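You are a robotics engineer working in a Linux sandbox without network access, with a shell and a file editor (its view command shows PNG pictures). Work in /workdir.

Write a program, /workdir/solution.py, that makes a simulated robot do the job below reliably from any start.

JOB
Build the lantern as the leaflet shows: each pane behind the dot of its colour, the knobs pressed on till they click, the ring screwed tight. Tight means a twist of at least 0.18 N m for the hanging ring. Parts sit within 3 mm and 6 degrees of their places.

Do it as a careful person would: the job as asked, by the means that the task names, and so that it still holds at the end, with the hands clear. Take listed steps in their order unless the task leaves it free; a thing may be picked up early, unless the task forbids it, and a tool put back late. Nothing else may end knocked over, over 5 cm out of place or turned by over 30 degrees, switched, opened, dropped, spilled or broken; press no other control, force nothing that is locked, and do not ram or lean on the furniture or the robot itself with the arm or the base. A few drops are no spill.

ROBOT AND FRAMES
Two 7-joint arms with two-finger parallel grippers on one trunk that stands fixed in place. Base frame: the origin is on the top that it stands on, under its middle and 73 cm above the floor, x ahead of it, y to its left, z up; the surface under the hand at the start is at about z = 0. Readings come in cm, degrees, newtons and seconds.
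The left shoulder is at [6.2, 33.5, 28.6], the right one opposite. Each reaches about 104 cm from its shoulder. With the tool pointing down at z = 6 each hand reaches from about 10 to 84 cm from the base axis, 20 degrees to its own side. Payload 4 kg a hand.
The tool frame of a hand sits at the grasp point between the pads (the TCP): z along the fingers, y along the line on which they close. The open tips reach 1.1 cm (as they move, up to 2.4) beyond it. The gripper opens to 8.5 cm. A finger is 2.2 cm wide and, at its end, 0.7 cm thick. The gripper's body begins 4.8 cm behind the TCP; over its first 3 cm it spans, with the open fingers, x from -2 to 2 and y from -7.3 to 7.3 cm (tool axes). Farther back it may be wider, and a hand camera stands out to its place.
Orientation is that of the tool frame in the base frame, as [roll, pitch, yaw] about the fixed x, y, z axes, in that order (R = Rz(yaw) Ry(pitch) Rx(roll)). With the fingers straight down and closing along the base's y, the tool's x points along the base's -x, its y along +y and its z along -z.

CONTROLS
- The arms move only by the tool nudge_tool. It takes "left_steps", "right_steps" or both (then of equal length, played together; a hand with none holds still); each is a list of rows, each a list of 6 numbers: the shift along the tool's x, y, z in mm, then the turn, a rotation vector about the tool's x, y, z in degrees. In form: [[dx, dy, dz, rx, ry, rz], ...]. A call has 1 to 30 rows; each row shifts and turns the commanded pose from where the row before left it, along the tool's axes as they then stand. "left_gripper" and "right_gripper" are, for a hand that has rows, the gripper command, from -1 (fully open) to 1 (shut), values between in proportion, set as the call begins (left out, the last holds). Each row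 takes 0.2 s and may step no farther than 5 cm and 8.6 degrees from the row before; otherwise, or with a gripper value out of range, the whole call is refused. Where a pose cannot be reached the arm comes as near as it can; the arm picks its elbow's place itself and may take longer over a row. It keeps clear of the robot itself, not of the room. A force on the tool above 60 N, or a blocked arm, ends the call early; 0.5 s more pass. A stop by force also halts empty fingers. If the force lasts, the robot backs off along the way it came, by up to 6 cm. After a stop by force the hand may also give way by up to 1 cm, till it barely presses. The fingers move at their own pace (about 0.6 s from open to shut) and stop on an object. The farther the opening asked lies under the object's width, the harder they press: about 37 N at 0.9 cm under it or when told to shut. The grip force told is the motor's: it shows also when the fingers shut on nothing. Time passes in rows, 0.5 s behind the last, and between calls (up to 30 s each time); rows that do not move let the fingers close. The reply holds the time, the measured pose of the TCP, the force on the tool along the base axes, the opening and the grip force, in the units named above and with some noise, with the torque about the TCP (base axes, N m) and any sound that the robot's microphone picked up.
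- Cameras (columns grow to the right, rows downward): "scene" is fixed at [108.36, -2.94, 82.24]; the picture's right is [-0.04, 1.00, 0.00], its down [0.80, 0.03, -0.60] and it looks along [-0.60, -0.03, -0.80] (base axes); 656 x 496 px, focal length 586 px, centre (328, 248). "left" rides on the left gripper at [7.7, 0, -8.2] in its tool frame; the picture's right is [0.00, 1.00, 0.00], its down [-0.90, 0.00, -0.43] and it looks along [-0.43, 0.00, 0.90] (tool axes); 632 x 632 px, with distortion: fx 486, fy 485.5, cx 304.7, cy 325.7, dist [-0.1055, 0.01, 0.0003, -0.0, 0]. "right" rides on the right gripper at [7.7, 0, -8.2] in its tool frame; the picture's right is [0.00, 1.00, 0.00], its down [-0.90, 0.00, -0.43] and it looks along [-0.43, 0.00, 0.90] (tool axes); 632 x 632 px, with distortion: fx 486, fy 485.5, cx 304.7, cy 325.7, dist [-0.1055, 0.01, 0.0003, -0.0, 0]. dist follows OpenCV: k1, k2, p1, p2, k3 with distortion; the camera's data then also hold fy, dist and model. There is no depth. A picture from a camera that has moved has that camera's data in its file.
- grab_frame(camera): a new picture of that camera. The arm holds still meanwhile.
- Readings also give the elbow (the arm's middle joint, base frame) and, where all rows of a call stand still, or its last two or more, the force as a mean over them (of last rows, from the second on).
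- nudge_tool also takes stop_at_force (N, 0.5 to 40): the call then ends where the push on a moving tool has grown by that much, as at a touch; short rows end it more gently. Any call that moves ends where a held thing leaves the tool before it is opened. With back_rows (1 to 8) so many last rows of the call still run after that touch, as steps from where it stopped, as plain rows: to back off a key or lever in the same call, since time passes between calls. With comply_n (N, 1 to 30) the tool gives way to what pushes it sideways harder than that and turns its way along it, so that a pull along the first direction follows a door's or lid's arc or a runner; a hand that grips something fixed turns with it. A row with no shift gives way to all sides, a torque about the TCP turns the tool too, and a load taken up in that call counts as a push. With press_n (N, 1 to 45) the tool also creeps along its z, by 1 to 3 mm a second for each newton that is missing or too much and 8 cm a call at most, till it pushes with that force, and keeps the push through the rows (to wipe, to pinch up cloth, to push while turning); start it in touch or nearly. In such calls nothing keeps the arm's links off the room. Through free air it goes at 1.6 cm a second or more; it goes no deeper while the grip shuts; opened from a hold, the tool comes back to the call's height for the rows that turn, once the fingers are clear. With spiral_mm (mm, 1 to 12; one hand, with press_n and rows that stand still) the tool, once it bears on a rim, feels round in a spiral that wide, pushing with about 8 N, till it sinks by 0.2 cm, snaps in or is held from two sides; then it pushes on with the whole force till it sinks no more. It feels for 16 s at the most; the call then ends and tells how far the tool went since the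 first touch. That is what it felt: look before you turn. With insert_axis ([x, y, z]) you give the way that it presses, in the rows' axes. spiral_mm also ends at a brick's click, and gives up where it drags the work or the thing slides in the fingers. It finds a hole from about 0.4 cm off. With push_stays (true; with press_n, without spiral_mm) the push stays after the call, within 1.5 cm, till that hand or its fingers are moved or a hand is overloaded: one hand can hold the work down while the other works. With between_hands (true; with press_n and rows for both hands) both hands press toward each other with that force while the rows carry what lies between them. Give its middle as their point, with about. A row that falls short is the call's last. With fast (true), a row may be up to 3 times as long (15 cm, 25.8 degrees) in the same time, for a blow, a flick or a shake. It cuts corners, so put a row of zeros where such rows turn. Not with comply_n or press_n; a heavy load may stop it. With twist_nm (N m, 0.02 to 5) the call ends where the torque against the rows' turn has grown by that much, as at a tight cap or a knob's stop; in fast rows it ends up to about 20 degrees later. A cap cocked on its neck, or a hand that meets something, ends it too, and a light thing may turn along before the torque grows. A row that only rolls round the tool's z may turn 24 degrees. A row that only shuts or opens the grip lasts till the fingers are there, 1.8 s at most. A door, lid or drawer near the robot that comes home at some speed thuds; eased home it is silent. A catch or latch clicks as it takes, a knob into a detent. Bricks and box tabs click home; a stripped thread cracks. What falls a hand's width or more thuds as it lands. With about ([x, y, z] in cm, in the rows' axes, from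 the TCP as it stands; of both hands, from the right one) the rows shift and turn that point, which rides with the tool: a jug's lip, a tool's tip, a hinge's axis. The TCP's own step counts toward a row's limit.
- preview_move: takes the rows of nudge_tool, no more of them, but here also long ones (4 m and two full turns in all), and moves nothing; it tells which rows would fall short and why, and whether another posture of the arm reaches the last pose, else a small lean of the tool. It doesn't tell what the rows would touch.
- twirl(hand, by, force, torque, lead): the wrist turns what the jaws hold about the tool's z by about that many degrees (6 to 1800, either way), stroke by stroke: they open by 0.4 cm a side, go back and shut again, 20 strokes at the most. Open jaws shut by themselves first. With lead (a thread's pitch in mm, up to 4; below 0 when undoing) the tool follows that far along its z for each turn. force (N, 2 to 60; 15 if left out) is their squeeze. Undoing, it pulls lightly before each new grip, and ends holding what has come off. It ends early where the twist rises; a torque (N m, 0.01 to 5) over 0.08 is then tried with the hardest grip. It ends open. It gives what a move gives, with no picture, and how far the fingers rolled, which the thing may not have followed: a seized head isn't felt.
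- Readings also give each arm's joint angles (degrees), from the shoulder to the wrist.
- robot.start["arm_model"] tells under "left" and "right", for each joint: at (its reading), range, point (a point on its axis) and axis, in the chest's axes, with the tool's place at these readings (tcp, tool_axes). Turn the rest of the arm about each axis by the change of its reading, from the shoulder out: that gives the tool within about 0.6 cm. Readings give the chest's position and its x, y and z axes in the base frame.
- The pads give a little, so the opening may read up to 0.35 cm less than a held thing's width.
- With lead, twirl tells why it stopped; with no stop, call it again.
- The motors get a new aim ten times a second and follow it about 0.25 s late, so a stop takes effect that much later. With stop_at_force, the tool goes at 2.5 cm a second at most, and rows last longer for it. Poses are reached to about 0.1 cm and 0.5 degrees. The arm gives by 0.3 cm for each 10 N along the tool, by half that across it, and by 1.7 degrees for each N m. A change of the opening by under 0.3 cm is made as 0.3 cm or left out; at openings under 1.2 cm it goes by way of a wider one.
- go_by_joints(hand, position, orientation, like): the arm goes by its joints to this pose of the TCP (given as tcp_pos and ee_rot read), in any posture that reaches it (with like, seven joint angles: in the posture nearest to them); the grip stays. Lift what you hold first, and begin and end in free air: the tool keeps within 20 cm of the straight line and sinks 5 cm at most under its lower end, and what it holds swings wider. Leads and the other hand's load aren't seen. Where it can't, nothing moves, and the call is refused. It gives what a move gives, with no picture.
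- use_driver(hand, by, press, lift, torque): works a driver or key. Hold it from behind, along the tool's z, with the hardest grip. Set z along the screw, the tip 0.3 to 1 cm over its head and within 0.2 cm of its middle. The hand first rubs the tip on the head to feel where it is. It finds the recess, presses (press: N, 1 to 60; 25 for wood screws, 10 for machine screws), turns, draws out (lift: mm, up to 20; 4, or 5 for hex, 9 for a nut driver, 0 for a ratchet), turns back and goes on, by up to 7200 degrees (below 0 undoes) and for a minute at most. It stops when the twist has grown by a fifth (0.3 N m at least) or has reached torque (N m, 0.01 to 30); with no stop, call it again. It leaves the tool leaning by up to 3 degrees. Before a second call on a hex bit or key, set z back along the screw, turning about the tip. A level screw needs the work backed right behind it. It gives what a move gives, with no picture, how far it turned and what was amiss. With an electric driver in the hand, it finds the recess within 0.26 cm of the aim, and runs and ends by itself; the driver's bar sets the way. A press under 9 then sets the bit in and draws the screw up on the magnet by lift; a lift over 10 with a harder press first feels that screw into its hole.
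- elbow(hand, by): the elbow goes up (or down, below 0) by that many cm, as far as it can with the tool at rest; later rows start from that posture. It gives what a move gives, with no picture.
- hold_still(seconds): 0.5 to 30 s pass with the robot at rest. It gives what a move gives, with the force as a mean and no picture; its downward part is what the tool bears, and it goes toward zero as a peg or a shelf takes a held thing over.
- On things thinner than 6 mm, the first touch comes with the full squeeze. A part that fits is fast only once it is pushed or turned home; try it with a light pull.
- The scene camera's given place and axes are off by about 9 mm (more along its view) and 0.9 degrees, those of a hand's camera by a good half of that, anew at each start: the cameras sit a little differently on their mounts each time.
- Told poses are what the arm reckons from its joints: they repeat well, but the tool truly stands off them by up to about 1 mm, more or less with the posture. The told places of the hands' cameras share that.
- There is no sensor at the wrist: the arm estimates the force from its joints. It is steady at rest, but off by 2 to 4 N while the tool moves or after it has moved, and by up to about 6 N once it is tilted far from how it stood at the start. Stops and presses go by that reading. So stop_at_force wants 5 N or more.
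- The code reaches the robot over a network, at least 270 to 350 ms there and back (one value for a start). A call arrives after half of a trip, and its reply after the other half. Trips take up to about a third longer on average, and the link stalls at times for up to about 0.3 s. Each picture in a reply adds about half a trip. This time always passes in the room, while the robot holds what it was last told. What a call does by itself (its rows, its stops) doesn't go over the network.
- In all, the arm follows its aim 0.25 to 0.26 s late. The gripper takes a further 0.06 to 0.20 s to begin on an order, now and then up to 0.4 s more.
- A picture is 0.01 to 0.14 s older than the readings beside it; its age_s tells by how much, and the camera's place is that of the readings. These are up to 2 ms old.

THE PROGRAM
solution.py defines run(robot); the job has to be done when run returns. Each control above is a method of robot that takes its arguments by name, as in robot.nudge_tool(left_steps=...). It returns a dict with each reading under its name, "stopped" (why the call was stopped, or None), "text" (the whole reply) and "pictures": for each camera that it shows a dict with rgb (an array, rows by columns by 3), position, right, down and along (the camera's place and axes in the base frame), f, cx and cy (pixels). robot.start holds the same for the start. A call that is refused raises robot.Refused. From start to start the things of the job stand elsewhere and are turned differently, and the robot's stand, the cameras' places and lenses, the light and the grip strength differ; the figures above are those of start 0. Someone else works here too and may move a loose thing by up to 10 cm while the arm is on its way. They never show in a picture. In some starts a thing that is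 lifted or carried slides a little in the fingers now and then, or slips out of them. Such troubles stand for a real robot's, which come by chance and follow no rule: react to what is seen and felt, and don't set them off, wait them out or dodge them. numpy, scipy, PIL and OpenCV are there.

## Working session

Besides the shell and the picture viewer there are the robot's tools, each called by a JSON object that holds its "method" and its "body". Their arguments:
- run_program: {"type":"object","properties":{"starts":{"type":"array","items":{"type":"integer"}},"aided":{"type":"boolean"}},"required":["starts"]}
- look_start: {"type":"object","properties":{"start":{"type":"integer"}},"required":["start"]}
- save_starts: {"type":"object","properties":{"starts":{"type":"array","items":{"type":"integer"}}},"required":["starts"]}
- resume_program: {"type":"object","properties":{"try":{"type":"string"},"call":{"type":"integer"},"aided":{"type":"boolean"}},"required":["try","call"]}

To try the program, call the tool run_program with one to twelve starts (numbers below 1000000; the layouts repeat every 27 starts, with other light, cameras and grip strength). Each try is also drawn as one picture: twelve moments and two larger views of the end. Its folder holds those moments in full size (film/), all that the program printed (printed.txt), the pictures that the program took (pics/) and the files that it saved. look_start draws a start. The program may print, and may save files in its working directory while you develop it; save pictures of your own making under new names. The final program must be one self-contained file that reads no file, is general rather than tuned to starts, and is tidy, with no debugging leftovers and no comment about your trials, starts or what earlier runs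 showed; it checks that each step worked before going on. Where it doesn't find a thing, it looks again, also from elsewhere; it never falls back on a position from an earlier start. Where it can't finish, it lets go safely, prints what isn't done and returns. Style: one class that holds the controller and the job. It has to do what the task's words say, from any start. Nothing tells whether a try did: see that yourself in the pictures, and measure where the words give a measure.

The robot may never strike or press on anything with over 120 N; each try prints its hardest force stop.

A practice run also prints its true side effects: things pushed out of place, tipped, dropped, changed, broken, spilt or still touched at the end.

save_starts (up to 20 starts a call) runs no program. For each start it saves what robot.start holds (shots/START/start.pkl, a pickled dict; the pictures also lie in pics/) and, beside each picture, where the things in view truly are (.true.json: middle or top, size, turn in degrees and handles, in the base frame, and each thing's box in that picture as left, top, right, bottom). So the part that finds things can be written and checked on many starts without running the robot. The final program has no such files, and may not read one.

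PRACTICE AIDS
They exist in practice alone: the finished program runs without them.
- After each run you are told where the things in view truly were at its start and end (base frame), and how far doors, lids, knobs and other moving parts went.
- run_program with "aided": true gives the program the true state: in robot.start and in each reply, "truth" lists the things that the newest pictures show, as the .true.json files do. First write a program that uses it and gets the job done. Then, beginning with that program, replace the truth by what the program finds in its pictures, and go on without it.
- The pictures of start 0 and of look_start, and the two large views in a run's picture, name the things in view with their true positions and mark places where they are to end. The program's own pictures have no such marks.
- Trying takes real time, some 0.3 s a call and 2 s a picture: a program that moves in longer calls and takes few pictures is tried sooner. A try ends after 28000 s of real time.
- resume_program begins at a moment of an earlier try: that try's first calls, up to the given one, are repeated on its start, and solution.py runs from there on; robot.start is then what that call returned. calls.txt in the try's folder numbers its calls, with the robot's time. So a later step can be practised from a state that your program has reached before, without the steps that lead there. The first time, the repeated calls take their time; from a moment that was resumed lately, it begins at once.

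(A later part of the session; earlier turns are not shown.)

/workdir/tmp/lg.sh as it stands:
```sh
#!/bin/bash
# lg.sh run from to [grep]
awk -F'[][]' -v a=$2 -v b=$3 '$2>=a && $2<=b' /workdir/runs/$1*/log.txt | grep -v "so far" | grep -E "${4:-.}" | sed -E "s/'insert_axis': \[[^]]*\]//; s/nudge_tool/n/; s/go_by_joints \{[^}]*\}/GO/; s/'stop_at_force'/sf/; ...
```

```bash
cd /workdir; cat dev/debug.py; cat tmp/off.py; cat tmp/t6.py
```

```text
# ================================================================ DEV ONLY
import pickle, time, traceback, base64, zlib
KINDS = {k.name: k for k in [FRAME, CANDLESTICK, PAN, CANDLE, ROOF, KNOB, CROWN, HOOD, RING, *PANES.values()]}
def desc(T): return 'None' if T is None else f"({T[0,3]:.2f} {T[1,3]:.2f} {T[2,3]:.2f} tilt {tilt(T):.1f} yaw {bearing(T[:3,0]):.1f} ax {bearing(T[:3,2]):.0f})"
DBG = SimpleNamespace(n=0, depth=0, fits=[], views={}, b=None, t0=time.time(), quiet=0)
_print = print
LOGF = open('log.txt', 'w')
def say(*a): _print(f'[{DBG.n}]' + ' ' * DBG.depth, *a, flush=True, file=LOGF)
def print(*a):
    say('PRINT', *a)
    if 'Trace' in str(a[0]): _print(f'[{DBG.n}]', a[0][-600:])
    elif not QUIET or str(a[0]).startswith(('Not', 'All', 'FAILED')): _print(f'[{DBG.n}]', str(a[0])[:80])
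QUIET = False
def pack_screens(ss): return [(s.name if hasattr(s, 'name') else None, p) for s, p in ss]
_fit = fit
def fit(views, kind, pose, slack, screens, hinge=None, reach=0.7):
    r = _fit(views, kind, pose, slack, screens, hinge, reach); axes = np.eye(3) if hinge is None else hinge[:3, :3]
    DBG.fits.append(dict(n=DBG.n, views=[(v.n, v.camera) for v in views], kind=kind.name, pose=pose, slack=slack, screens=pack_screens(screens), hinge=hinge, reach=reach, out=r[0], q=r[1]))
    if not DBG.quiet:
        o, a = difference(pose, r[0])
        say(f'fit#{len(DBG.fits)-1} {kind.name} v{[v.n for v in views]} q {r[1]:.2f} d {(o @ axes).round(2)} {(a @ axes).round(1)} -> {desc(r[0])}')
    return r
class Spy:
    def __init__(s, robot): s.r = robot; s.start = robot.start; s.Refused = robot.Refused
    def __getattr__(s, k):
        def f(**a):
            try: r = getattr(s.r, k)(**a)
            except s.Refused as e: say('REFUSED', k, str(e)[:150]); raise
            DBG.n += 1
            b = DBG.b
            if k != 'grab_frame' and b.hand and (r['stopped'] or DBG.verbose):
                h = b.hand
                say(k, {x: y for x, y in a.items() if not x.endswith('steps') and x not in ('like', 'position', 'orientation')}, 't', r['time_s'], r[h + '_tcp_pos'], r[h + '_ee_rot'], 'F', r[h + '_ft_force'], 'T', r[h + '_wrist_torque'], 'w', r[h + '_grip_width'], (r['stopped'] or '').replace('the force on the tool changed by as much as was asked', 'FORCE').split('; the commanded pose now lies')[0][:250])
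            if k != 'grab_frame':
                extra = [l for l in r['text'].split('\n') if l and not l.startswith(('time_s', 'left_', 'right_', 'chest', 'stopped', 'truth', 'left joints', 'right joints', 'hardest press', 'stops so far'))]
                if extra: say('TEXT', ' | '.join(extra)[:400])
            return r
        return f
def _wrap(name, quiet=False):
    g = getattr(LanternBuilder, name)
    def f(self, *a, **k):
        tag = ' '.join(x.kind.name for x in a if hasattr(x, 'kind'))
        if name == 'install': checkpoint(self, tag)
        n0 = len(DBG.fits); t = time.process_time(); DBG.depth += 1; DBG.quiet += quiet
        try: r = g(self, *a, **k)
        finally: DBG.depth -= 1; DBG.quiet -= quiet
        x = ''
        if name in ('spot', 'sits'): x = f'{r} {desc(a[0].pose)} q {max([f["q"] for f in DBG.fits[n0:] if f["kind"] == a[0].kind.name], default=0):.2f}'
        if name == 'sits': x += f' views {len(a[1])} off {(a[0].pose - self.place_of(a[0].goal))[:3, 3].round(2)}'
        if name == 'twist_borne': x = f'{r:.2f}'
        if name == 'push_home': x = f'clicked {self.clicked}'
        if name == 'plan': x = r and f'cost {r.cost:.2f} {r.hand} h {r.way.height} hold {r.hold[:3, 3].round(2)} axis {r.hold[:3, 2].round(2)}'
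        if name == 'calibrate': x = f'{self.hand} {np.round(np.concatenate(difference(np.eye(4), self.mounts[self.hand])), 2)} {desc(self.frame.pose)}'
        if name == 'sight_frame': x = f'{desc(r[0])} {r[1]:.2f}'
        if name == 'slide_on': x = f'short {(self.tool[:3, 3] - a[1][:3, 3]).round(2)}'
        if name == 'set_down': x = ''
        if name == 'take': x = f'width {self.width} hold {self.load.hold[:3, 3].round(2)}'
        if name in ('track', 'check_hold'): x = r
        say(f'= {name} {tag} {x} [{time.process_time() - t:.1f}s cpu, sim {self.reading["time_s"]}, real {time.time() - DBG.t0:.0f}]')
        return r
    setattr(LanternBuilder, name, f)
for _n in ('spot', 'calibrate', 'find_frame'): _wrap(_n, True)
for _n in ('plan', 'take', 'slide_on', 'sits', 'install', 'set_down', 'search', 'let_go', 'find_lantern', 'survey', 'aim', 'twist_borne', 'push_home', 'screw_tight', 'shove'): _wrap(_n)
_look = LanternBuilder.look
def look(self, camera=None):
    v = _look(self, camera); v.n = DBG.n
    DBG.views[v.n] = {**{k: x for k, x in vars(v).items() if k not in ('rgb', 'maps', 'screens')}, 'tool': self.tool, 'width': self.width}
    return v
LanternBuilder.look = look
def state_of(b):
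    def thing(p): return {**vars(p), 'kind': p.kind.name, **{k: next((i for i, s in enumerate(SEATS) if s is getattr(p, k, None)), None) for k in ('seat', 'goal')}}
    d = {k: v for k, v in vars(b).items() if k not in ('robot', 'reading', 'frame', 'parts', 'load', 'survey')}
    return dict(d=d, frame=thing(b.frame), parts=[thing(p) for p in b.parts], n=DBG.n)
def restore(b, st):
    def thing(d): return SimpleNamespace(**{'tried': [], 'sure': True, **d, 'kind': KINDS[d['kind']], **{k: None if d[k] is None else SEATS[d[k]] for k in ('seat', 'goal')}})
    vars(b).update(st['d']); b.frame = thing(st['frame']); b.parts = [thing(p) for p in st['parts']]; b.load = None
    for a in b.arms.values(): a.columns = np.vstack([COLUMN + a.points[0] * [1, side, 0] for side in (1, -1)])
def checkpoint(b, tag):
    say('CHECKPOINT', tag)
    open(f'state_{DBG.n}.z', 'wb').write(zlib.compress(pickle.dumps(state_of(b))))
def run(robot):
    DBG.verbose = VERBOSE
    if STATE:
        st = pickle.loads(zlib.decompress(base64.b64decode(STATE)))
        b = LanternBuilder.__new__(LanternBuilder); b.robot, b.reading = Spy(robot), robot.start; restore(b, st); DBG.n = st['n']
        b.survey = lambda: None
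    else:
        b = LanternBuilder(Spy(robot))
    DBG.b = b
    try:
        EXPERIMENT(b) if EXPERIMENT else b.run()
    except Exception:
        print(traceback.format_exc())
    finally:
        pickle.dump(dict(fits=DBG.fits, views=DBG.views, table=b.table), open('log.pkl', 'wb'))
EXPERIMENT = None
np.set_printoptions(suppress=True)
import sys,time,json,glob,os,pickle
src=''.join(open(f).read() for f in sorted(glob.glob('/workdir/src/*.py')))
exec(compile(src,'core','exec'))
np.set_printoptions(suppress=True,linewidth=200)
KINDS = {k.name: k for k in [FRAME, CANDLESTICK, PAN, CANDLE, ROOF, KNOB, CROWN, HOOD, RING, *PANES.values()]}
def mkview(path,cal=np.zeros(6),width=8.5):
    c=json.load(open(path.replace('.png','.json'))); rgb=cv2.imread(path)[:,:,::-1].copy()
    b=os.path.basename(path); hand='left' if 'left' in b else 'right' if 'right' in b else 'scene'
    told=pose_of(c['position'],np.array(c['down']),np.array(c['along']))
    tc=table_colour(rgb)
    if tc is None: tc=np.array([140,160,144],np.float32)
    return SimpleNamespace(name=hand,rgb=rgb,gain=TABLE_TINT/tc,told=told,camera=told@shift(cal[:3])@turn(cal[3:6]),focus=np.array([c['f'],c.get('fy',c['f'])]),centre=np.array([c['cx'],c['cy']]),distortion=c.get('dist',[0]*5),maps={},screens=[] if hand=='scene' else [(gripper(width).front,told@inverse(CAMERA_MOUNT))])
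class Log:
    def __init__(s,run):
        s.dir=glob.glob(f'/workdir/runs/{run}*')[0]; s.d=pickle.load(open(glob.glob(s.dir+'/**/log.pkl',recursive=True)[0],'rb')); s.fits=s.d['fits']; s.table=s.d['table']
        s.pics={int(os.path.basename(f).split('_')[0]):f for f in glob.glob(s.dir+'/pics/*.png') if not os.path.basename(f).startswith('000')}
        s.order=dict(zip(sorted(s.d['views']),sorted(s.pics)))
    def view(s,n,camera=None):
        d=dict(s.d['views'][n]); v=SimpleNamespace(**d,rgb=cv2.imread(s.pics[s.order[n]])[:,:,::-1].copy(),maps={})
        v.screens=[] if v.name=='scene' else [(gripper(v.width).front,v.tool)]
        if camera is not None: v.camera=camera
        return v
    def fit(s,i):
        f=SimpleNamespace(**s.fits[i]); f.views=[s.view(n,c) for n,c in f.views]; f.kind=KINDS[f.kind]; f.screens=[(KINDS[k],p) for k,p in f.screens if k]; return f
    def state(s,n):
        import zlib; return pickle.loads(zlib.decompress(open(glob.glob(s.dir+f'/**/state_{n}.z',recursive=True)[0],'rb').read()))
def draw(view,items,screens=[],sc=1,crop=None,mat=None,tag=None):
    im=view.rgb[:,:,::-1].copy() if mat is None else cv2.cvtColor(likeness(view,mat),cv2.COLOR_GRAY2BGR)
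    x0=y0=0
    if crop:
        c=to_pixels(view,project(view,carry(items[0][1],items[0][0].points)))
        if crop=='auto': crop=int(np.clip((c.max(0)-c.min(0)).max()*1.3+20,60,632)); sc=sc/crop
        c=(c.min(0)+c.max(0))/2
        x0,y0=np.clip(c-crop/2,0,632-crop).astype(int); im=im[y0:y0+crop,x0:x0+crop]
    im=cv2.resize(im,None,fx=sc,fy=sc,interpolation=cv2.INTER_CUBIC)
    for kind,pose in items:
        m=match_edges(view,kind,pose,.12,[x for x in screens if x[1] is not pose]); px=to_pixels(view,project(view,carry(pose,m.points)))
        for p,w in zip(px,m.borne):
            cv2.circle(im,tuple((((p-[x0,y0]+.5)*sc-.5)*8).astype(int)),8 if sc>1.2 else 4,(255,255,0) if w>.5 else (255,0,255),-1,cv2.LINE_AA,3)
    if tag: cv2.putText(im,str(tag),(3,14),0,.5,(0,0,255),1)
    return im
def grid(ims,cols,f='/workdir/tmp/s.png'):
    ims=list(ims); H=max(i.shape[0] for i in ims); W=max(i.shape[1] for i in ims)
    ims=[np.pad(i,((0,H-i.shape[0]+2),(0,W-i.shape[1]+2),(0,0))) for i in ims]
    while len(ims)%cols: ims.append(ims[0]*0)
    cv2.imwrite(f,np.vstack([np.hstack(ims[i:i+cols]) for i in range(0,len(ims),cols)]))
def desc(T): return 'None' if T is None else f"{T[:3,3].round(2)} tilt {tilt(T):.1f} yaw {bearing(T[:3,0]):.1f} ax {bearing(T[:3,2]):.0f}"
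def chart_im(t):
    im=np.zeros(GRID.shape[:2]+(3,),np.uint8); im[t.top]=(90,90,90); im[t.bare]=(120,200,120); im[t.heights>.5]=(40,80,140); im[t.heights>11]=(0,140,255); im[t.heights>20]=(255,255,255); return im
if os.path.exists('/workdir/tmp/s.png'): os.remove('/workdir/tmp/s.png')
exec(open('/workdir/tmp/off.py').read())
def builder(run,n=None):
    L=Log(run); n=n or min(int(f.split('_')[-1][:-2]) for f in glob.glob(L.dir+'/**/state_*',recursive=True)); st=L.state(n); b=LanternBuilder.__new__(LanternBuilder)
    def thing(d): return SimpleNamespace(**{'tries':0, 'tried':[], **d, 'kind': KINDS[d['kind']], **{k: None if d.get(k) is None else SEATS[d[k]] for k in ('seat','goal')}})
    vars(b).update(st['d']); b.frame = thing(st['frame']); b.parts = [thing(p) for p in st['parts']]; b.load = None
    s=int(L.dir.split('start')[-1]); f=f'/workdir/shots/{s}/start.pkl'
    if not hasattr(b.arms['left'],'spin'):
        start=pickle.load(open(f,'rb')); b.arms={h:read_arm(start,h) for h in HANDS}
    for a in b.arms.values(): a.columns=np.vstack([COLUMN + a.points[0] * [1, side, 0] for side in (1, -1)])
    b.frame.sure=True
    b.update_floor(); b.log=L
    return b
def trial(b,part,goals):
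    for i in range(4):
        t=time.time(); b.update_floor(); p0=part.pose
        r=b.choose(part,goals)
        if not r:
            for along in b.ways_out(part):
                if ps:=b.pushers(part,along): break
            else: print('  '*i+part.kind.name,desc(part.pose),'FAIL','%.1fs'%(time.time()-t)); return goals[0]
            c,h,tool=min(ps,key=lambda p:p[0]); print('  '*i+part.kind.name,desc(part.pose),f'SHOVE {bearing(along):.0f} {h} cost {c:.2f}',desc(tool),'%.1fs'%(time.time()-t)); part.pose=moved(part.pose,SHOVE*along); continue
        c,g,pose=b.placing(b.arms[r.hand],part,r.hold,r.way,r.goals); tool=part.pose@inverse(r.hold); t2=pose@inverse(r.hold)
        print('  '*i+part.kind.name,desc(part.pose),f'cost {r.cost:.2f} (place {c:.2f}) {r.hand} h {r.way.height} w {r.way.width} aside {carry(r.hold,r.way.height*Z)[0]:.2f} lean {180-tilt(tool):.0f}->{180-tilt(t2):.0f} to {"seat" if g.host else "stand" if stands(pose) else "lie"}','j7 %.0f'%solve(b.arms[r.hand],t2)[6] if part.kind is RING else '','%.1fs'%(time.time()-t),flush=True)
        if g.host: return g
        part.pose=settled(part.kind,pose)
    return goals[0]
def dry(b,steps=range(2,11)):
    for step in range(2,11):
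        while waiting := [part for part in b.parts if not part.seat and b.seats_for(part, step)]:
            part=min(waiting,key=b.turn_of); g=trial(b,part,b.seats_for(part,step)) if step in steps and part.pose is not None else b.seats_for(part,step)[0]
            part.seat=part.goal=g; part.pose=b.place_of(g)
if __name__=='__main__':
    for r in sys.argv[2:]: print('==',r); dry(builder(r),eval(sys.argv[1]))
```

```bash
cd /workdir; W=170 tmp/lg.sh 019_start68 0 1300 'PRINT|= spot|= take|= shove|= plan.*cost|= sits' | grep -E "knob|pane" | head -130
```

```text
[64] = spot red pane True (64.94 -18.23 0.81 tilt 0.0 yaw 136.3 ax 73) q 0.82 
[64] = spot yellow pane True (74.01 -18.75 0.81 tilt 0.0 yaw 137.0 ax 57) q 0.86 
[64] = spot green pane True (58.68 -20.36 0.80 tilt 0.0 yaw 138.4 ax -20) q 0.78 
[64] = spot blue pane True (64.34 -33.51 0.79 tilt 0.0 yaw 138.1 ax 52) q 0.86 
[64] = spot red pane True (57.04 -26.69 0.80 tilt 0.0 yaw 136.5 ax -130) q 0.76 
[64] = spot yellow pane True (66.09 -27.19 0.80 tilt 0.0 yaw 138.1 ax 72) q 0.86 
[64] = spot green pane True (66.62 -11.99 0.82 tilt 0.0 yaw 137.9 ax 48) q 0.76 
[64] = spot blue pane True (72.28 -24.98 0.81 tilt 0.0 yaw 135.6 ax 161) q 0.79 
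[64] = spot knob True (70.44 -10.61 1.55 tilt 90.0 yaw 139.4 ax 49) q 0.87 
[64] = spot knob True (81.03 -17.01 0.80 tilt 0.0 yaw 5.6 ax 96) q 0.84 
[64] = spot knob True (76.97 -13.28 0.80 tilt 0.0 yaw -7.6 ax 71) q 0.83 
[64] = spot knob True (68.90 -5.85 0.80 tilt 0.0 yaw 3.8 ax 75) q 0.82 
[254] = plan red pane cost 0.71 right h 11.0 hold [ 0. -0. 12.62] axis [ 0. 0. -1.] 
[267] = take red pane width 0.29 hold [-0.04 0. 12.62] 
[278] = sits red pane True (52.54 -0.62 1.77 tilt 0.6 yaw -82.0 ax 44) q 0.86 views 1 off [-0.05 0.02 -0. ] 
[278] = plan green pane cost 0.71 right h 11.0 hold [ 0. -0. 12.62] axis [ 0. -0. -1.] 
[290] = take green pane width 0.29 hold [ 0.01 0.04 12.59] 
[301] = sits green pane True (45.64 4.52 1.73 tilt 1.0 yaw -172.2 ax 64) q 0.87 views 1 off [ 0.04 -0.03 -0. ] 
[301] = plan blue pane cost 0.71 right h 11.0 hold [ 0. -0. 12.62] axis [ 0. -0. -1.] 
[313] = take blue pane width 0.29 hold [-0. 0.04 12.57] 
[324] = sits blue pane True (51.45 -5.16 1.79 tilt 0.5 yaw -127.0 ax 29) q 0.76 views 1 off [0.03 0.02 0. ] 
[324] = plan yellow pane cost 0.71 right h 11.0 hold [-0. 0. 12.62] axis [ 0. 0. -1.] 
[336] = take yellow pane width 0.29 hold [-0.03 -0. 12.61] 
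[339] PRINT yellow pane: TEST DROP from (67.31 -28.73 13.31 tilt 0.1 yaw 136.9 ax 47)
[350] = spot yellow pane False (67.31 -28.73 13.31 tilt 0.1 yaw 136.9 ax 47) q 0.21 
[385] = spot yellow pane False (67.31 -28.73 13.31 tilt 0.1 yaw 136.9 ax 47) q 0.28 
[385] PRINT yellow pane: it is nowhere to be seen
[398] = spot yellow pane True (66.72 -28.00 3.03 tilt 71.9 yaw -43.6 ax -134) q 0.93 
[405] = shove yellow pane 
[405] = plan red pane cost 0.71 right h 11.0 hold [ 0. -0. 12.62] axis [-0. 0. -1.] 
[418] = take red pane width 0.29 hold [ 0.03 0.04 12.54] 
[429] = sits red pane True (40.47 -2.39 1.74 tilt 0.4 yaw -81.9 ax 138) q 0.91 views 1 off [-0.04 0.01 0. ] 
[429] = plan green pane cost 0.71 right h 11.0 hold [-0. 0. 12.62] axis [ 0. 0. -1.] 
[441] = take green pane width 0.29 hold [ 0.03 0.02 12.61] 
[452] = sits green pane True (47.42 -7.58 1.77 tilt 0.5 yaw 7.7 ax 17) q 0.91 views 1 off [ 0.03 0.01 -0. ] 
[452] = plan blue pane cost 0.72 right h 11.0 hold [ 0. 0. 12.62] axis [-0. -0. -1.] 
[464] = take blue pane width 0.29 hold [ 0.05 0.02 12.6 ] 
[476] = sits blue pane True (41.63 2.15 1.77 tilt 0.2 yaw 53.2 ax 96) q 0.78 views 1 off [0.01 0.01 0. ] 
[476] = plan yellow pane cost 1.25 right h 11.0 hold [-2.85 0. 12.24] axis [ 0.26 0. -0.97] 
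[488] = take yellow pane width 0.29 hold [-2.82 -0.02 12.24] 
[491] PRINT yellow pane: TEST DROP from (73.98 -18.88 12.93 tilt 0.0 yaw 137.1 ax -139)
[504] = spot yellow pane False (73.98 -18.88 12.93 tilt 0.0 yaw 137.1 ax -139) q 0.08 
[539] = spot yellow pane True (74.11 -18.86 0.81 tilt 0.0 yaw 134.8 ax 53) q 0.82 
[539] = plan yellow pane cost 1.47 right h 11.0 hold [ 0. -0. 12.62] axis [ 0. 0. -1.] 
[551] = take yellow pane width 0.29 hold [ 0.03 -0.02 12.61] 
[563] = sits yellow pane True (50.20 3.42 1.75 tilt 0.6 yaw -36.4 ax 2) q 0.72 views 1 off [ 0.04 -0.01 -0. ] 
[570] = spot yellow pane True (67.55 -27.83 2.92 tilt 88.5 yaw -35.6 ax -126) q 0.93 
[570] = plan yellow pane cost 5.26 right h 10.8 hold [-9.98 -0.01 -3.17] axis [0.88 0. 0.48] 
[582] = take yellow pane width 4.4 hold [-9.72 0.01 -3.7 ] 
[582] PRINT yellow pane: there is no room to put it down
[597] = shove yellow pane 
[604] = spot yellow pane True (64.84 -25.73 3.50 tilt 104.7 yaw -45.3 ax -133) q 0.90 
[604] = plan yellow pane cost 5.91 right h 10.8 hold [ 8.04 -0.39 -5.82] axis [-0.71 0.04 0.7 ] 
[617] = take yellow pane width 4.4 hold [ 8.06 -0.38 -5.74] 
[625] = plan yellow pane cost 6.72 right h 10.8 hold [-5.81 0.39 -7.42] axis [ 0.5 -0.04 0.86] 
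[641] = take yellow pane width 4.4 hold [-6.15 0.41 -7.05] 
[651] = plan yellow pane cost 6.73 right h 10.8 hold [-5.81 0.39 -7.42] axis [ 0.5 -0.04 0.86] 
[664] = take yellow pane width 4.45 hold [-5.5 0.39 -7.56] 
[674] PRINT FAILED yellow pane
[778] = plan knob cost 0.77 right h 0.95 hold [-0.95 0. 1.88] axis [ 1. -0. 0.] 
[784] PRINT knob: it is not where it was seen before
[796] = spot knob True (80.25 -12.02 0.74 tilt 90.0 yaw 119.5 ax 29) q 0.91 
[796] = plan knob cost 2.91 right h 0.95 hold [-1.22 0. 1.7 ] axis [ 0.87 -0. 0.5 ] 
[810] = take knob width 1.47 hold [-1.25 -0. 1.61] 
[818] = plan knob cost 0.56 right h 0.95 hold [0.95 0. 1.88] axis [-1. -0. 0.] 
[832] = take knob width 1.47 hold [ 0.97 -0. 1.93] 
[840] = plan knob cost 0.55 right h 0.95 hold [-0. -0. 2.83] axis [ 0. 0. -1.] 
[845] PRINT knob: it is not where it was seen before
[857] = spot knob True (72.94 -10.70 0.74 tilt 90.0 yaw 141.0 ax 51) q 0.91 
[864] = shove knob 
[879] = spot knob True (69.78 -7.08 0.74 tilt 90.0 yaw 131.3 ax 41) q 0.92 
[889] = shove knob 
[889] = plan knob cost 1.19 right h 0.95 hold [-0.25 0. 2.79] axis [ 0.26 0. -0.97] 
[895] PRINT knob: it is not where it was seen before
[907] = spot knob True (70.14 -15.90 0.75 tilt 90.0 yaw 93.3 ax 3) q 0.92 
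[907] PRINT knob: it can neither be grasped nor pushed
[919] = spot knob True (70.12 -15.97 0.74 tilt 90.0 yaw 94.9 ax 5) q 0.91 
[919] PRINT knob: it can neither be grasped nor pushed
[919] = plan knob cost 1.19 right h 0.95 hold [-0.25 0. 2.79] axis [ 0.26 -0. -0.97] 
[924] PRINT knob: it is not where it was seen before
[936] = spot knob True (77.73 -12.93 0.74 tilt 90.0 yaw 176.6 ax 87) q 0.92 
[943] = shove knob 
[955] = spot knob True (71.70 -13.64 0.73 tilt 90.0 yaw -163.6 ax 106) q 0.92 
[955] PRINT knob: it can neither be grasped nor pushed
[955] = plan knob cost 0.32 right h 0.95 hold [0.95 0. 1.88] axis [-1. -0. 0.] 
[969] = take knob width 1.47 hold [ 0.95 -0. 1.92] 
[977] = plan knob cost 0.52 right h 0.95 hold [0.95 0. 1.88] axis [-1. -0. 0.] 
[991] = take knob width 1.47 hold [0.95 0. 1.88] 
[999] = plan knob cost 0.29 right h 0.95 hold [0.95 0. 1.88] axis [-1. -0. 0.] 
[1013] = take knob width 1.47 hold [0.94 0. 1.93] 
[1033] = spot knob True (63.93 -4.16 0.73 tilt 90.0 yaw 139.1 ax 49) q 0.91 
[1033] = plan knob cost 0.00 right h 0.95 hold [-0.95 0. 1.88] axis [1. 0. 0.] 
[1047] = take knob width 1.47 hold [-0.96 -0. 1.93] 
[1050] PRINT knob: TEST DROP from (64.88 -3.15 9.14 tilt 90.0 yaw 139.5 ax 50)
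[1063] = spot knob True (64.62 -3.73 0.74 tilt 90.0 yaw 139.0 ax 49) q 0.92 
[1063] = plan knob cost 0.70 right h 0.95 hold [-0.95 0. 1.88] axis [1. 0. 0.] 
[1077] = take knob width 1.47 hold [-0.97 -0. 1.93] 
[1085] = plan knob cost 3.88 right h 0.95 hold [-0.08 0. 2.85] axis [-0.71 -0. -0.71] 
[1099] = take knob width 1.47 hold [-0.06 -0. 2.81] 
[1110] = sits knob True (42.56 4.84 14.20 tilt 1.2 yaw 55.4 ax -131) q 0.86 views 1 off [ 0.17 -0.11 0.04] 
[1135] = spot knob True (70.11 -15.96 0.74 tilt 90.0 yaw 94.2 ax 4) q 0.91 
[1135] PRINT knob: it can neither be grasped nor pushed
[1149] = spot knob True (70.13 -15.97 0.74 tilt 90.0 yaw 94.9 ax 5) q 0.90 
[1149] PRINT knob: it can neither be grasped nor pushed
[1163] = spot knob True (70.09 -15.95 0.74 tilt 90.0 yaw 94.4 ax 4) q 0.91 
[1163] PRINT knob: it can neither be grasped nor pushed
[1175] = spot knob True (71.72 -13.67 0.73 tilt 90.0 yaw -163.8 ax 106) q 0.92 
[1175] PRINT knob: it can neither be grasped nor pushed
[1187] = spot knob True (71.73 -13.65 0.74 tilt 90.0 yaw -164.0 ax 106) q 0.92 
[1187] PRINT knob: it can neither be grasped nor pushed
[1199] = spot knob True (71.72 -13.66 0.74 tilt 90.0 yaw -164.1 ax 106) q 0.92 
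[1199] PRINT knob: it can neither be grasped nor pushed
[1199] = plan knob cost 0.52 right h 0.95 hold [0.95 0. 1.88] axis [-1. -0. 0.] 
[1213] = take knob width 1.47 hold [ 0.92 -0. 1.93] 
[1221] = plan knob cost 0.29 right h 0.95 hold [0.95 0. 1.88] axis [-1. -0. 0.] 
[1235] = take knob width 1.47 hold [ 0.9 -0. 1.91] 
[1238] PRINT knob: a move was cut short: stopped in row 14 (right hand): the held thing left the tool; the commanded pose is now the measured one
[1238] PRINT FAILED knob
[1252] = spot knob True (70.13 -15.97 0.74 tilt 90.0 yaw 94.4 ax 4) q 0.91 
[1252] PRINT knob: it can neither be grasped nor pushed
[1266] = spot knob True (70.11 -15.96 0.74 tilt 90.0 yaw 94.5 ax 5) q 0.91 
[1266] PRINT knob: it can neither be grasped nor pushed
[1266] PRINT FAILED knob
[1278] = spot knob True (71.71 -13.66 0.74 tilt 90.0 yaw -164.0 ax 106) q 0.92 
[1278] PRINT knob: it can neither be grasped nor pushed
[1290] = spot knob True (71.71 -13.66 0.74 tilt 90.0 yaw -164.0 ax 106) q 0.92 
[1290] PRINT knob: it can neither be grasped nor pushed
[1290] PRINT FAILED knob
```

```bash
cd /workdir; ls runs/019_start68 | head -20; ls runs/019_start68/film; cat src/b_vision.py
```

```text
calls.txt
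film
film.png
log.pkl
log.txt
pics
printed.txt
solution.py
state_1021.z
state_1050.z
state_1085.z
state_109.z
state_1119.z
state_1135.z
state_1149.z
state_1163.z
state_1175.z
state_1187.z
state_1199.z
state_1221.z
00_0s.png
01_71s.png
02_221s.png
03_354s.png
04_704s.png
05_1080s.png
06_1476s.png
07_2019s.png
08_2784s.png
09_3255s.png
10_3799s.png
11_4394s.png


# ---------------------------------------------------------------- the hand

OPEN = 8.5
CAMERA_MOUNT = pose_of([7.7, 0, -8.2], np.array([-0.9, 0, -0.43]), [-0.43, 0, 0.9])


def finger_reach(width):
    """How far the finger tips pass the TCP at this opening."""
    return math.sqrt(5.75 ** 2 - (width / 2 - 0.55) ** 2) - 3.32


@functools.lru_cache(maxsize=None)
def hand_shape(millimetres):
    inner, tip = millimetres / 20, finger_reach(millimetres / 10)
    finger = [box((-1.1, 1.1), (inner, inner + 0.75), (tip - 3.8, tip)),
              np.vstack([box((-0.8, 0.8), (inner + 0.5, inner + 1.2), (tip - 1.2,)),
                         box((-1.3, 1.3), (inner + 0.1, inner + 1.6), (tip - 4.0,))]),
              np.vstack([box((-1.95, 1.95), (inner, inner + 1.6), (tip - 4.4,)), box((-1.95, 1.95), (0.8, 3.8), (-9.0,))]),
              np.vstack([box((-1.35, 1.35), (inner, inner + 1.6), (tip - 4.0,)),
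                         box((-1.35, 1.35), (inner + 3.3,), (tip - 4.8, tip - 6.0)),
                         box((-1.35, 1.35), (0.8, 6.8), (-9.0,))])]
    front = finger + [piece * [1, -1, 1] for piece in finger] + [box((-3.2, 3.2), (-3.0, 3.0), (-9.0, -6.2))]
    back = [lathe((4.9, -9.0), (4.9, -36.0), sides=8), box((3.0, 10.4), (-2.8, 2.8), (-13.5, -7.2))]
    return SimpleNamespace(**vars(shape(front + back, 3.0)), front=shape(front, 3.0), tips=np.vstack(front[0:8:4]))


def gripper(width):
    """The hand in its tool frame at an opening: fingers, links and body in front, then wrist and camera."""
    return hand_shape(round(10 * float(np.clip(width, 0, OPEN))))


# ---------------------------------------------------------------- pictures

TABLE_TINT = np.array([0.875, 1.0, 0.9], np.float32)
CELL = 0.4
GRID = np.stack(np.meshgrid(np.arange(0, 100, CELL), np.arange(-76, 64, CELL), [0.0], indexing='ij'), axis=-1)[:, :, 0]
MATERIALS = {
    'gold': lambda warm, yellow, light: ramp(yellow - warm / 3, 0.17, 0.32) * band(warm, 0.04, 0.42, 0.1),
    'red': lambda warm, yellow, light: ramp(warm - yellow, 0.04, 0.22) * ramp(warm, 0.12, 0.25),
    'green': lambda warm, yellow, light: ramp(yellow - 0.8 * warm, 0.23, 0.42) * ramp(warm, 0.18, 0.06),
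    'blue': lambda warm, yellow, light: ramp(yellow, 0.0, -0.17),
    'copper': lambda warm, yellow, light: ramp(warm, 0.26, 0.36) * band(yellow, 0.1, 0.28, 0.07),
    'wax': lambda warm, yellow, light: (
        band(warm, 0.0, 0.11, 0.06) * band(yellow, 0.1, 0.21, 0.04) * ramp(light, 0.4, 0.6)),
    'steel': lambda warm, yellow, light: (
        band(warm, -0.04, 0.04, 0.06) * ramp(yellow, 0.12, 0.06) * ramp(light, 0.3, 0.6)),
    'table': lambda warm, yellow, light: (
        band(warm, -0.17, -0.09, 0.04) * band(yellow, 0.06, 0.15, 0.04) * ramp(light, 0.4, 0.6)),
    'wood': lambda warm, yellow, light: (
        band(warm, 0.17, 0.3, 0.04) * band(yellow, 0.1, 0.22, 0.05) * ramp(light, 0.8, 0.65)),
    'paper': lambda warm, yellow, light: (
        band(warm, -0.03, 0.06, 0.04) * band(yellow, -0.03, 0.06, 0.04) * ramp(light, 0.55, 0.8)),
}


def ramp(values, zero, one):
    return np.clip((values - zero) / (one - zero), 0, 1)


def band(values, low, high, soft):
    return ramp(values, low - soft, low) * ramp(values, high + soft, high)


def table_colour(rgb):
    """The mean colour of the mint table top in a picture, or None if little of it shows."""
    pixels = cv2.blur(rgb, (5, 5))[::4, ::4].reshape(-1, 3).astype(np.float32) + 1
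    red, blue = pixels[:, 0] / pixels[:, 1], pixels[:, 2] / pixels[:, 1]
    mint = (red > 0.76) & (red < 0.945) & (blue > 0.76) & (blue < 1.0) & (pixels[:, 1] > 95)
    return np.median(pixels[mint], axis=0) if mint.mean() > 0.08 else None


def likeness(view, material):
    """For each pixel, from 0 to 255, how much it looks like a material."""
    if material not in view.maps:
        r, g, b = cv2.split(cv2.GaussianBlur(view.rgb.astype(np.float32), (3, 3), 0.6) * view.gain)
        top = np.maximum(np.maximum(r, g), b) + 0.04
        view.maps[material] = (255 * MATERIALS[material]((r - g) / top, (g - b) / top, g)).astype(np.uint8)
    return view.maps[material]


def project(view, points, camera=None):
    """Base-frame points in pixels of an ideal lens, counted from the picture's centre."""
    camera = view.camera if camera is None else camera
    local = (points - camera[:3, 3]) @ camera[:3, :3]
    return view.focus * local[..., :2] / np.maximum(local[..., 2:], 0.5)


def to_pixels(view, ideal):
    k1, k2, p1, p2, _ = view.distortion
    x, y = np.moveaxis(ideal / view.focus, -1, 0)
    r2 = np.minimum(x * x + y * y, 2.0)
    scale = 1 + k1 * r2 + k2 * r2 * r2
    bent = [x * scale + 2 * p1 * x * y + p2 * (r2 + 2 * x * x), y * scale + p1 * (r2 + 2 * y * y) + 2 * p2 * x * y]
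    return (np.stack(bent, axis=-1) * view.focus + view.centre).astype(np.float32)


def sample(image, pixels):
    """The image's values, scaled to 1, at a 2-D array of pixel places; zero outside it."""
    return cv2.remap(image, pixels, None, cv2.INTER_LINEAR) / np.float32(255)


def uncovered(view, screens):
    """Where a picture shows none of these (shape, pose) pairs."""
    free = np.full(view.rgb.shape[:2], 255, np.uint8)
    for thing, pose in screens + view.screens:
        for piece in thing.bulk:
            pixels = to_pixels(view, project(view, carry(pose, piece))).clip(-3000, 3000)
            cv2.fillConvexPoly(free, cv2.convexHull(pixels.round().astype(np.int32)), 0)
    return cv2.erode(free, np.ones((7, 7)))


def outline(view, kind, pose, spacing=3.0):
    """Points of a thing's outline in a picture: in its own frame, with normals and materials."""
    ideal = project(view, carry(pose, kind.points)).clip(-2000, 2000)
    corner = np.clip(ideal.min(axis=0), -450, 450) - 4
    size = (np.clip(ideal.max(axis=0), -450, 450) + 5 - corner).astype(int)
    ideal = (ideal - corner).astype(np.float32)
    materials = list(dict.fromkeys(material for material, _, _ in kind.pieces))
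    masks = np.zeros((len(materials), size[1] * 2, size[0] * 2), np.uint8)
    edges = []
    for material, first, last in kind.pieces:
        hull = cv2.convexHull(ideal[first:last], returnPoints=False)[:, 0] + first
        cv2.fillConvexPoly(masks[materials.index(material)], (ideal[hull] * 32).astype(np.int32), 1, shift=4)
        edges += zip(hull, [*hull[1:], hull[0]], itertools.repeat(materials.index(material)))
    a, b, numbers = np.array(edges).T
    step = ideal[b] - ideal[a]
    length = np.minimum(np.linalg.norm(step, axis=1), 1000)
    ends = np.cumsum(length)
    places = np.arange(spacing / 2, ends[-1], spacing)
    edge = np.searchsorted(ends, places)
    share = 1 - (ends[edge] - places)[:, None] / length[edge, None]
    normals = step[edge, ::-1] * [1, -1] / np.linalg.norm(step[edge], axis=1)[:, None]
    column, row = np.round(2 * (ideal[a[edge]] + share * step[edge] + 1.2 * normals)).astype(int).T
    keep = (column >= 0) & (row >= 0) & (column < masks.shape[2]) & (row < masks.shape[1])
    keep[keep] = masks[numbers[edge][keep], row[keep], column[keep]] == 0
    points = kind.points[a[edge]] * (1 - share) + kind.points[b[edge]] * share
    return points[keep], normals[keep], np.array(materials)[numbers[edge][keep]]


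def match_edges(view, kind, pose, reach, screens):
    """Looks across a thing's expected outline, up to reach cm, for the edge of its material."""
    points, normals, materials = outline(view, kind, pose)
    world = carry(pose, points)
    ideal = project(view, world)
    pixels = to_pixels(view, ideal)
    keep = np.all((pixels > 6) & (pixels < np.array(view.rgb.shape[1::-1]) - 7), axis=1)
    for thing, place in screens + view.screens + [(kind, pose)] * kind.opaque:
        local = inverse(place)
        keep[keep] = ~behind(thing.body, carry(local, view.camera[:3, 3]), carry(local, world[keep]))
    points, normals, materials, ideal = points[keep], normals[keep], materials[keep], ideal[keep]
    zoom = view.focus[0] / distance(view.camera, pose)
    reach = int(np.clip(round(reach * zoom), 3, 24))
    offsets = np.arange(-reach - 3, reach + 4.0)
    profiles = np.zeros((len(points), len(offsets)), np.float32)
    lines = to_pixels(view, ideal[:, None] + normals[:, None] * offsets[:, None])
    for material in set(materials):
        profiles[materials == material] = sample(likeness(view, material), lines[materials == material])
    fall = ndimage.correlate1d(profiles, np.array([0.4, 0.6, 0, -0.6, -0.4]), axis=1)[:, 2:-2]
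    best = np.argmax(fall[:, 1:-1] * (1 - 0.4 * np.abs(offsets[3:-3]) / (reach + 1)), axis=1)
    before, peak, after = (fall[np.arange(len(best)), best + i] for i in range(3))
    offset = best - reach + np.clip((after - before) / (2 * np.maximum(2 * peak - before - after, 1e-3)), -0.5, 0.5)
    weight = ramp(peak, 0.15, 0.45)
    return SimpleNamespace(view=view, points=points, normals=normals, reach=reach, weight=weight,
                           found=ideal + normals * offset[:, None],
                           borne=weight * ramp(np.abs(offset) / max(1, 0.04 * zoom), 2.5, 1.2))


def misfit(match, pose, camera=None):
    """How many pixels the outline at a pose lies off the matched edges."""
    return np.sum((project(match.view, carry(pose, match.points), camera) - match.found) * match.normals, axis=1)


def robust_fit(errors, weights, values, slack, scale):
    """Gauss-Newton steps that shrink errors(values), heed outliers little and keep values near zero."""
    for _ in range(3):
        error = errors(values)
        slopes = np.column_stack([(errors(values + 0.01 * e) - error) / 0.01 for e in np.eye(len(values))])
        weighted = slopes.T * (0.3 * weights / (1 + (error / scale) ** 2) ** 2)
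        stiffness = np.diag(1 / np.square(slack))
        values = values - np.linalg.solve(weighted @ slopes + stiffness, weighted @ error + stiffness @ values)
    return values


def agreement(views, kind, pose, screens, reach=0.12, doubt=8):
    """The share of a thing's visible outline that the pictures bear out; so many points are counted
    against it in any case."""
    borne = np.concatenate([match_edges(view, kind, pose, reach, screens).borne for view in views])
    return float(borne.sum() / (len(borne) + doubt))


def fit(views, kind, pose, slack, screens, hinge=None, reach=0.7):
    """Fits a thing's pose to pictures. slack: how far it may well shift along and turn about the axes
    of hinge. A seventh unknown takes up by how many pixels the pictures swell its outline."""
    hinge = shift(pose[:3, 3]) if hinge is None else hinge
    local = inverse(hinge) @ pose

    def posed(values):
        return hinge @ shift(values[:3]) @ turn(values[3:6]) @ local

    values = np.zeros(7)
    for span in np.geomspace(reach, 0.1, 5):
        matches = [match_edges(view, kind, posed(values), span, screens) for view in views]
        values = robust_fit(
            lambda v: np.concatenate([misfit(match, posed(v)) for match in matches]) + v[6],
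            np.concatenate([match.weight for match in matches]), values, (*slack, 0.7),
            np.concatenate([np.full(len(match.weight), 0.5 * match.reach) for match in matches]))
    return posed(values), agreement(views, kind, posed(values), screens)


def window(centre, radius):
    """The part of the grid round a point."""
    return GRID[np.abs(GRID[:, 0, 0] - centre[0]) < radius][:, np.abs(GRID[0, :, 1] - centre[1]) < radius]


def cells(points):
    """The grid cells under points."""
    index = np.round((np.asarray(points)[..., :2] - GRID[0, 0, :2]) / CELL).astype(int)
    return tuple(np.moveaxis(np.clip(index, 0, np.array(GRID.shape[:2]) - 1), -1, 0))


def disc(radius):
    size = 2 * round(radius / CELL) + 1
    return cv2.getStructuringElement(cv2.MORPH_ELLIPSE, (size, size))


def layers(views, grid, screens):
    """Returns layer(material, level): a map that tells for each cell of a grid, at the height
    level * CELL, how much the pictures agree on that material there."""
    masks = [uncovered(view, screens) for view in views]

    @functools.lru_cache(maxsize=None)
    def layer(material, level):
        pixels = [to_pixels(view, project(view, grid + level * CELL * Z)) for view in views]
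        seen = [sample(mask, places) for mask, places in zip(masks, pixels)]
        votes = sum(sample(likeness(view, material), p) * s for view, p, s in zip(views, pixels, seen))
        return votes / np.maximum(sum(seen), min(2, len(views)))
    return layer


def guesses(layer, grid, kind, region, supports):
    """Poses within a region of a grid where a thing's core points lie in its materials, best first."""
    found = []
    for rest, support in itertools.product(kind.rests, supports):
        score = np.zeros(region.shape, np.float32)
        for material, point in kind.core:
            i, j, level = np.round((carry(rest, point) + support * Z) / CELL).astype(int)
            score += np.roll(layer(material, level), (-i, -j), axis=(0, 1))
        score = (cv2.GaussianBlur(score, (3, 3), 0.6) - 0.7 * cv2.blur(score, (15, 15))) * region / len(kind.core)
        for _ in range(3 if len(kind.rests) > 3 else 8):
            i, j = np.unravel_index(np.argmax(score), score.shape)
            found.append((score[i, j], shift(grid[i, j] + support * Z) @ rest))
            score[max(i - 5, 0):i + 6, max(j - 5, 0):j + 6] = 0
    return [pose for score, pose in sorted(found, key=lambda f: -f[0]) if score > 0.1]


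def with_holder(kind, pose, screens):
    """The screens, and the holder that may hide the foot of a standing thing."""
    return screens + [(kind.holder, pose)] * bool(kind.holder and stands(pose))


def settled(kind, pose):
    """The nearest pose in which a thing rests on the table or on a board."""
    rest = min(kind.rests, key=lambda rest: abs(tilt(rest) - tilt(pose)))
    axis, middle = 0 if stands(rest) else 2, kind.corners.mean(axis=0)
    rest = turn(Z, bearing(pose[:3, axis]) - bearing(rest[:3, axis])) @ rest
    offset = carry(pose, middle) - carry(rest, middle)
    return moved(rest, [*offset[:2], BOARD if offset[2] > BOARD / 2 else 0.0])


def fit_at_rest(views, kind, pose, screens, reach=0.7):
    """Fits a loose thing, taking it to rest on the table or a board unless it clearly does not."""
    screens = with_holder(kind, pose, screens)
    slack = (1, 1, 0.5, 10, 10, 20) if len(views) > 1 else (1, 1, 0.02, 0.2, 0.2, 20)
    pose, quality = fit(views, kind, pose, slack, screens, reach=reach)
    rest = settled(kind, pose)
    if abs(tilt(rest) - tilt(pose)) < 15 and distance(rest, pose) < 0.9:
        rest, borne = fit(views, kind, rest, (1, 1, 0.03, 0.01, 0.01, 20), screens, reach=0.3)
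        if borne > quality - 0.06:
            return rest, borne
    return pose, quality


def detect(views, kind, grid, region, screens, supports=(0.0, BOARD)):
    """The pose within a region of a grid at which a thing best explains the pictures, and how well."""
    poses = guesses(layers(views, grid, screens), grid, kind, region, supports)[:40]
    poses.sort(key=lambda pose: -agreement(views, kind, pose, with_holder(kind, pose, screens), 0.3))
    fits = [fit_at_rest(views, kind, pose, screens) for pose in poses[:5]]
    return max(fits, key=lambda found: found[1], default=(None, 0.0))


def blobs(mask, least_area):
    """The connected patches of a grid mask that cover at least this many square cm."""
    labels, count = ndimage.label(mask)
    return [labels == i for i in range(1, count + 1) if np.sum(labels == i) * CELL ** 2 >= least_area]


def hull_of(mask):
    filled = np.zeros(mask.shape, np.uint8)
    if mask.any():
        cv2.fillConvexPoly(filled, cv2.convexHull(cv2.findNonZero(mask.astype(np.uint8))), 1)
    return filled > 0


def opened(mask, radius):
    return cv2.morphologyEx(mask.astype(np.uint8), cv2.MORPH_OPEN, disc(radius)) > 0


def leaflet_heights(points):
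    """How high the leaflet stands over the points of its footprint: it rises from the long side that
    faces away from the robot."""
    outward = max((heading(yaw) for yaw in range(-90, 90, 2)),
                  key=lambda way: np.sum(points @ way > np.max(points @ way) - 2.5))
    return np.minimum(3 + 1.5 * (np.max(points @ outward) - points @ outward), 26)


def chart(views, screens):
    """Maps the table: its extent, where it is bare, and how high boards and bulky things stand on it."""
    layer = layers(views, GRID, screens)
    nothing = np.zeros(GRID.shape[:2], bool)
    bare = layer('table', 0) > 0.3
    top = hull_of(functools.reduce(np.logical_or, blobs(opened(bare, 0.8), 120), nothing))
    wood = cv2.blur(layer('wood', 2), (5, 5)) > 0.4
    boards = functools.reduce(np.logical_or, map(hull_of, blobs(opened(wood & top, 1.2), 150)), nothing)
    taken = nothing.copy()
    for thing, pose in screens:
        under = nothing.copy()
        under[cells(carry(pose, thing.corners))] = True
        taken |= hull_of(under)
    heights = BOARD * cv2.erode(boards.astype(np.uint8), disc(1.0))
    for patch in blobs(opened(top & ~bare & ~boards & ~taken, 3.0), 280):
        patch = hull_of(patch)
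        heights[patch] = leaflet_heights(GRID[patch]) if layer('paper', 0)[patch].mean() > 0.2 else 12.0
    return SimpleNamespace(top=top, bare=bare & top, heights=heights)
```

View /workdir/runs/019_start68/film.png

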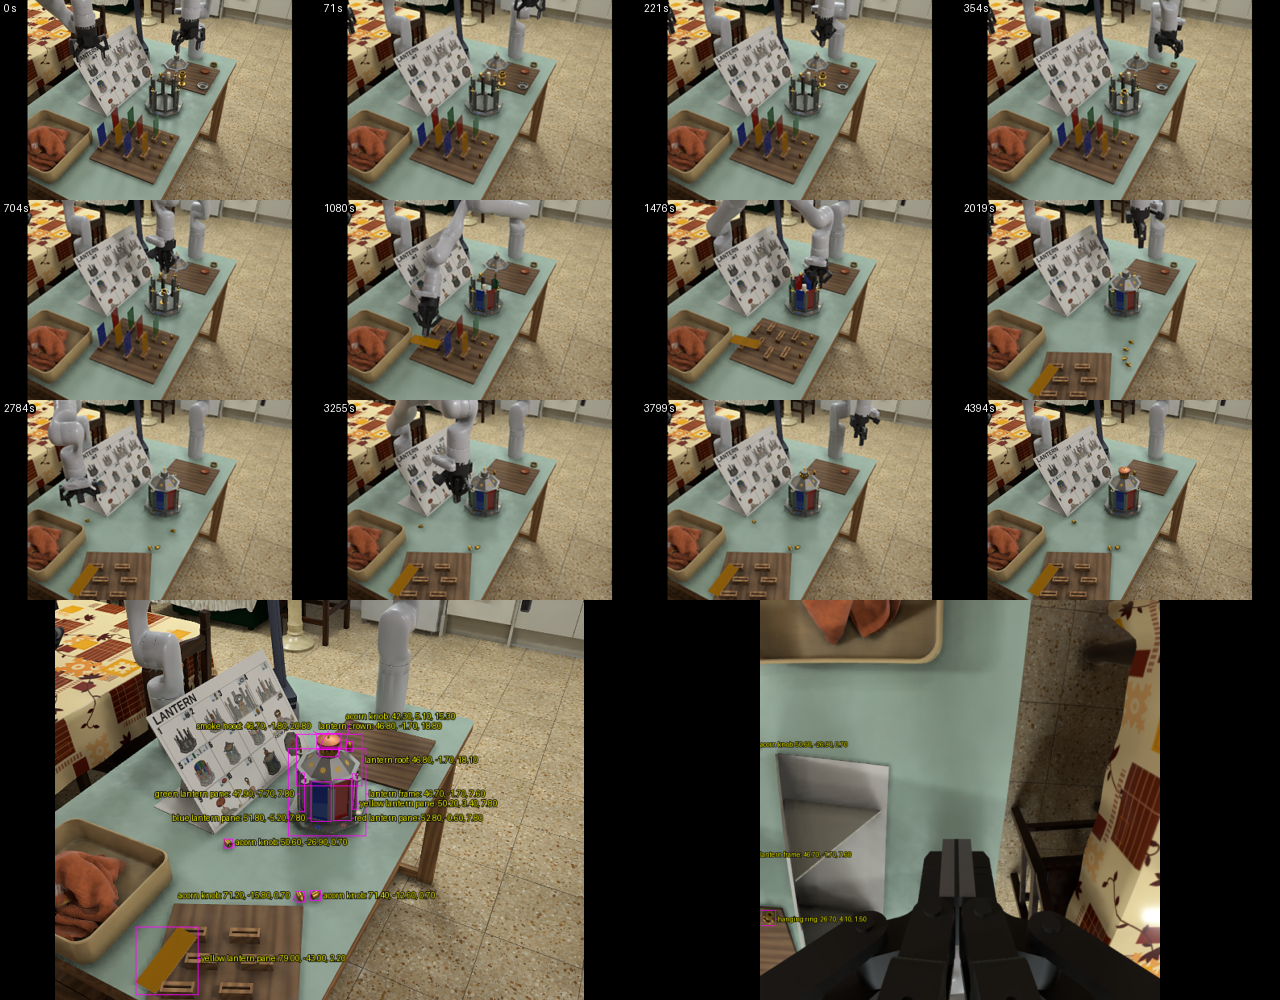

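```bash
cd /workdir; for d in runs/01[3459]_start*; do r=$(basename $d); [ -f $d/log.txt ] && grep -E "PRINT.*(left the tool|slipped)" $d/log.txt | sed -E "s/^/$r /; s/a move was cut short: //; s/; the commanded.*//" | cut -c1-130; done
```

```text
014_start4 [72] PRINT roof: stopped in row 9 (left hand): the held thing left the tool
014_start9 [104] PRINT knob: stopped in row 3 (right hand): the held thing left the tool
015_start30 [72] PRINT candlestick: stopped in row 6 (left hand): the held thing left the tool
015_start37 [190] PRINT blue pane: stopped in row 4 (right hand): the held thing left the tool
015_start43 [115] PRINT candlestick: stopped in row 4 (left hand): the held thing left the tool
015_start53 [75] PRINT candlestick: stopped in row 3 (left hand): the held thing left the tool
015_start53 [460]  PRINT roof: a swing was cut short: stopped (left hand): the held thing left the tool
019_start54 [677]  PRINT green pane: stopped in row 9 (left hand): the held thing left the tool
019_start54 [703] PRINT green pane: a swing was cut short: stopped (left hand): the held thing left the tool
019_start58 [116] PRINT drip pan: stopped in row 2 (left hand): the held thing left the tool
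019_start58 [419] PRINT yellow pane: stopped in row 3 (right hand): the held thing left the tool
019_start60 [162] PRINT candle: stopped in row 3 (right hand): the held thing left the tool
019_start60 [1182] PRINT smoke hood: a swing was cut short: stopped (left hand): the held thing left the tool
019_start65 [164] PRINT drip pan: a swing was cut short: stopped (left hand): the held thing left the tool
019_start65 [1128] PRINT knob: stopped in row 9 (right hand): the held thing left the tool
019_start65 [1364] PRINT crown: stopped in row 5 (left hand): the held thing left the tool
019_start65 [1447] PRINT ring: stopped in row 5 (right hand): the held thing left the tool
019_start68 [143] PRINT drip pan: stopped in row 4 (left hand): the held thing left the tool
019_start68 [709] PRINT roof: stopped in row 7 (left hand): the held thing left the tool
019_start68 [1238] PRINT knob: stopped in row 14 (right hand): the held thing left the tool
019_start68 [1483] PRINT ring: stopped in row 1 (right hand): the held thing left the tool
019_start72 [163] PRINT drip pan: stopped in row 3 (left hand): the held thing left the tool
019_start72 [780]  PRINT green pane: a swing was cut short: stopped (left hand): the held thing left the tool
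019_start72 [821]  PRINT red pane: stopped in row 5 (right hand): the held thing left the tool
019_start72 [1269] PRINT knob: it has slipped out of the fingers
019_start72 [1573] PRINT knob: it has slipped out of the fingers
019_start72 [1574] PRINT knob: stopped in row 5 (left hand): the held thing left the tool
019_start72 [1780] PRINT crown: a swing was cut short: stopped (left hand): the held thing left the tool
```

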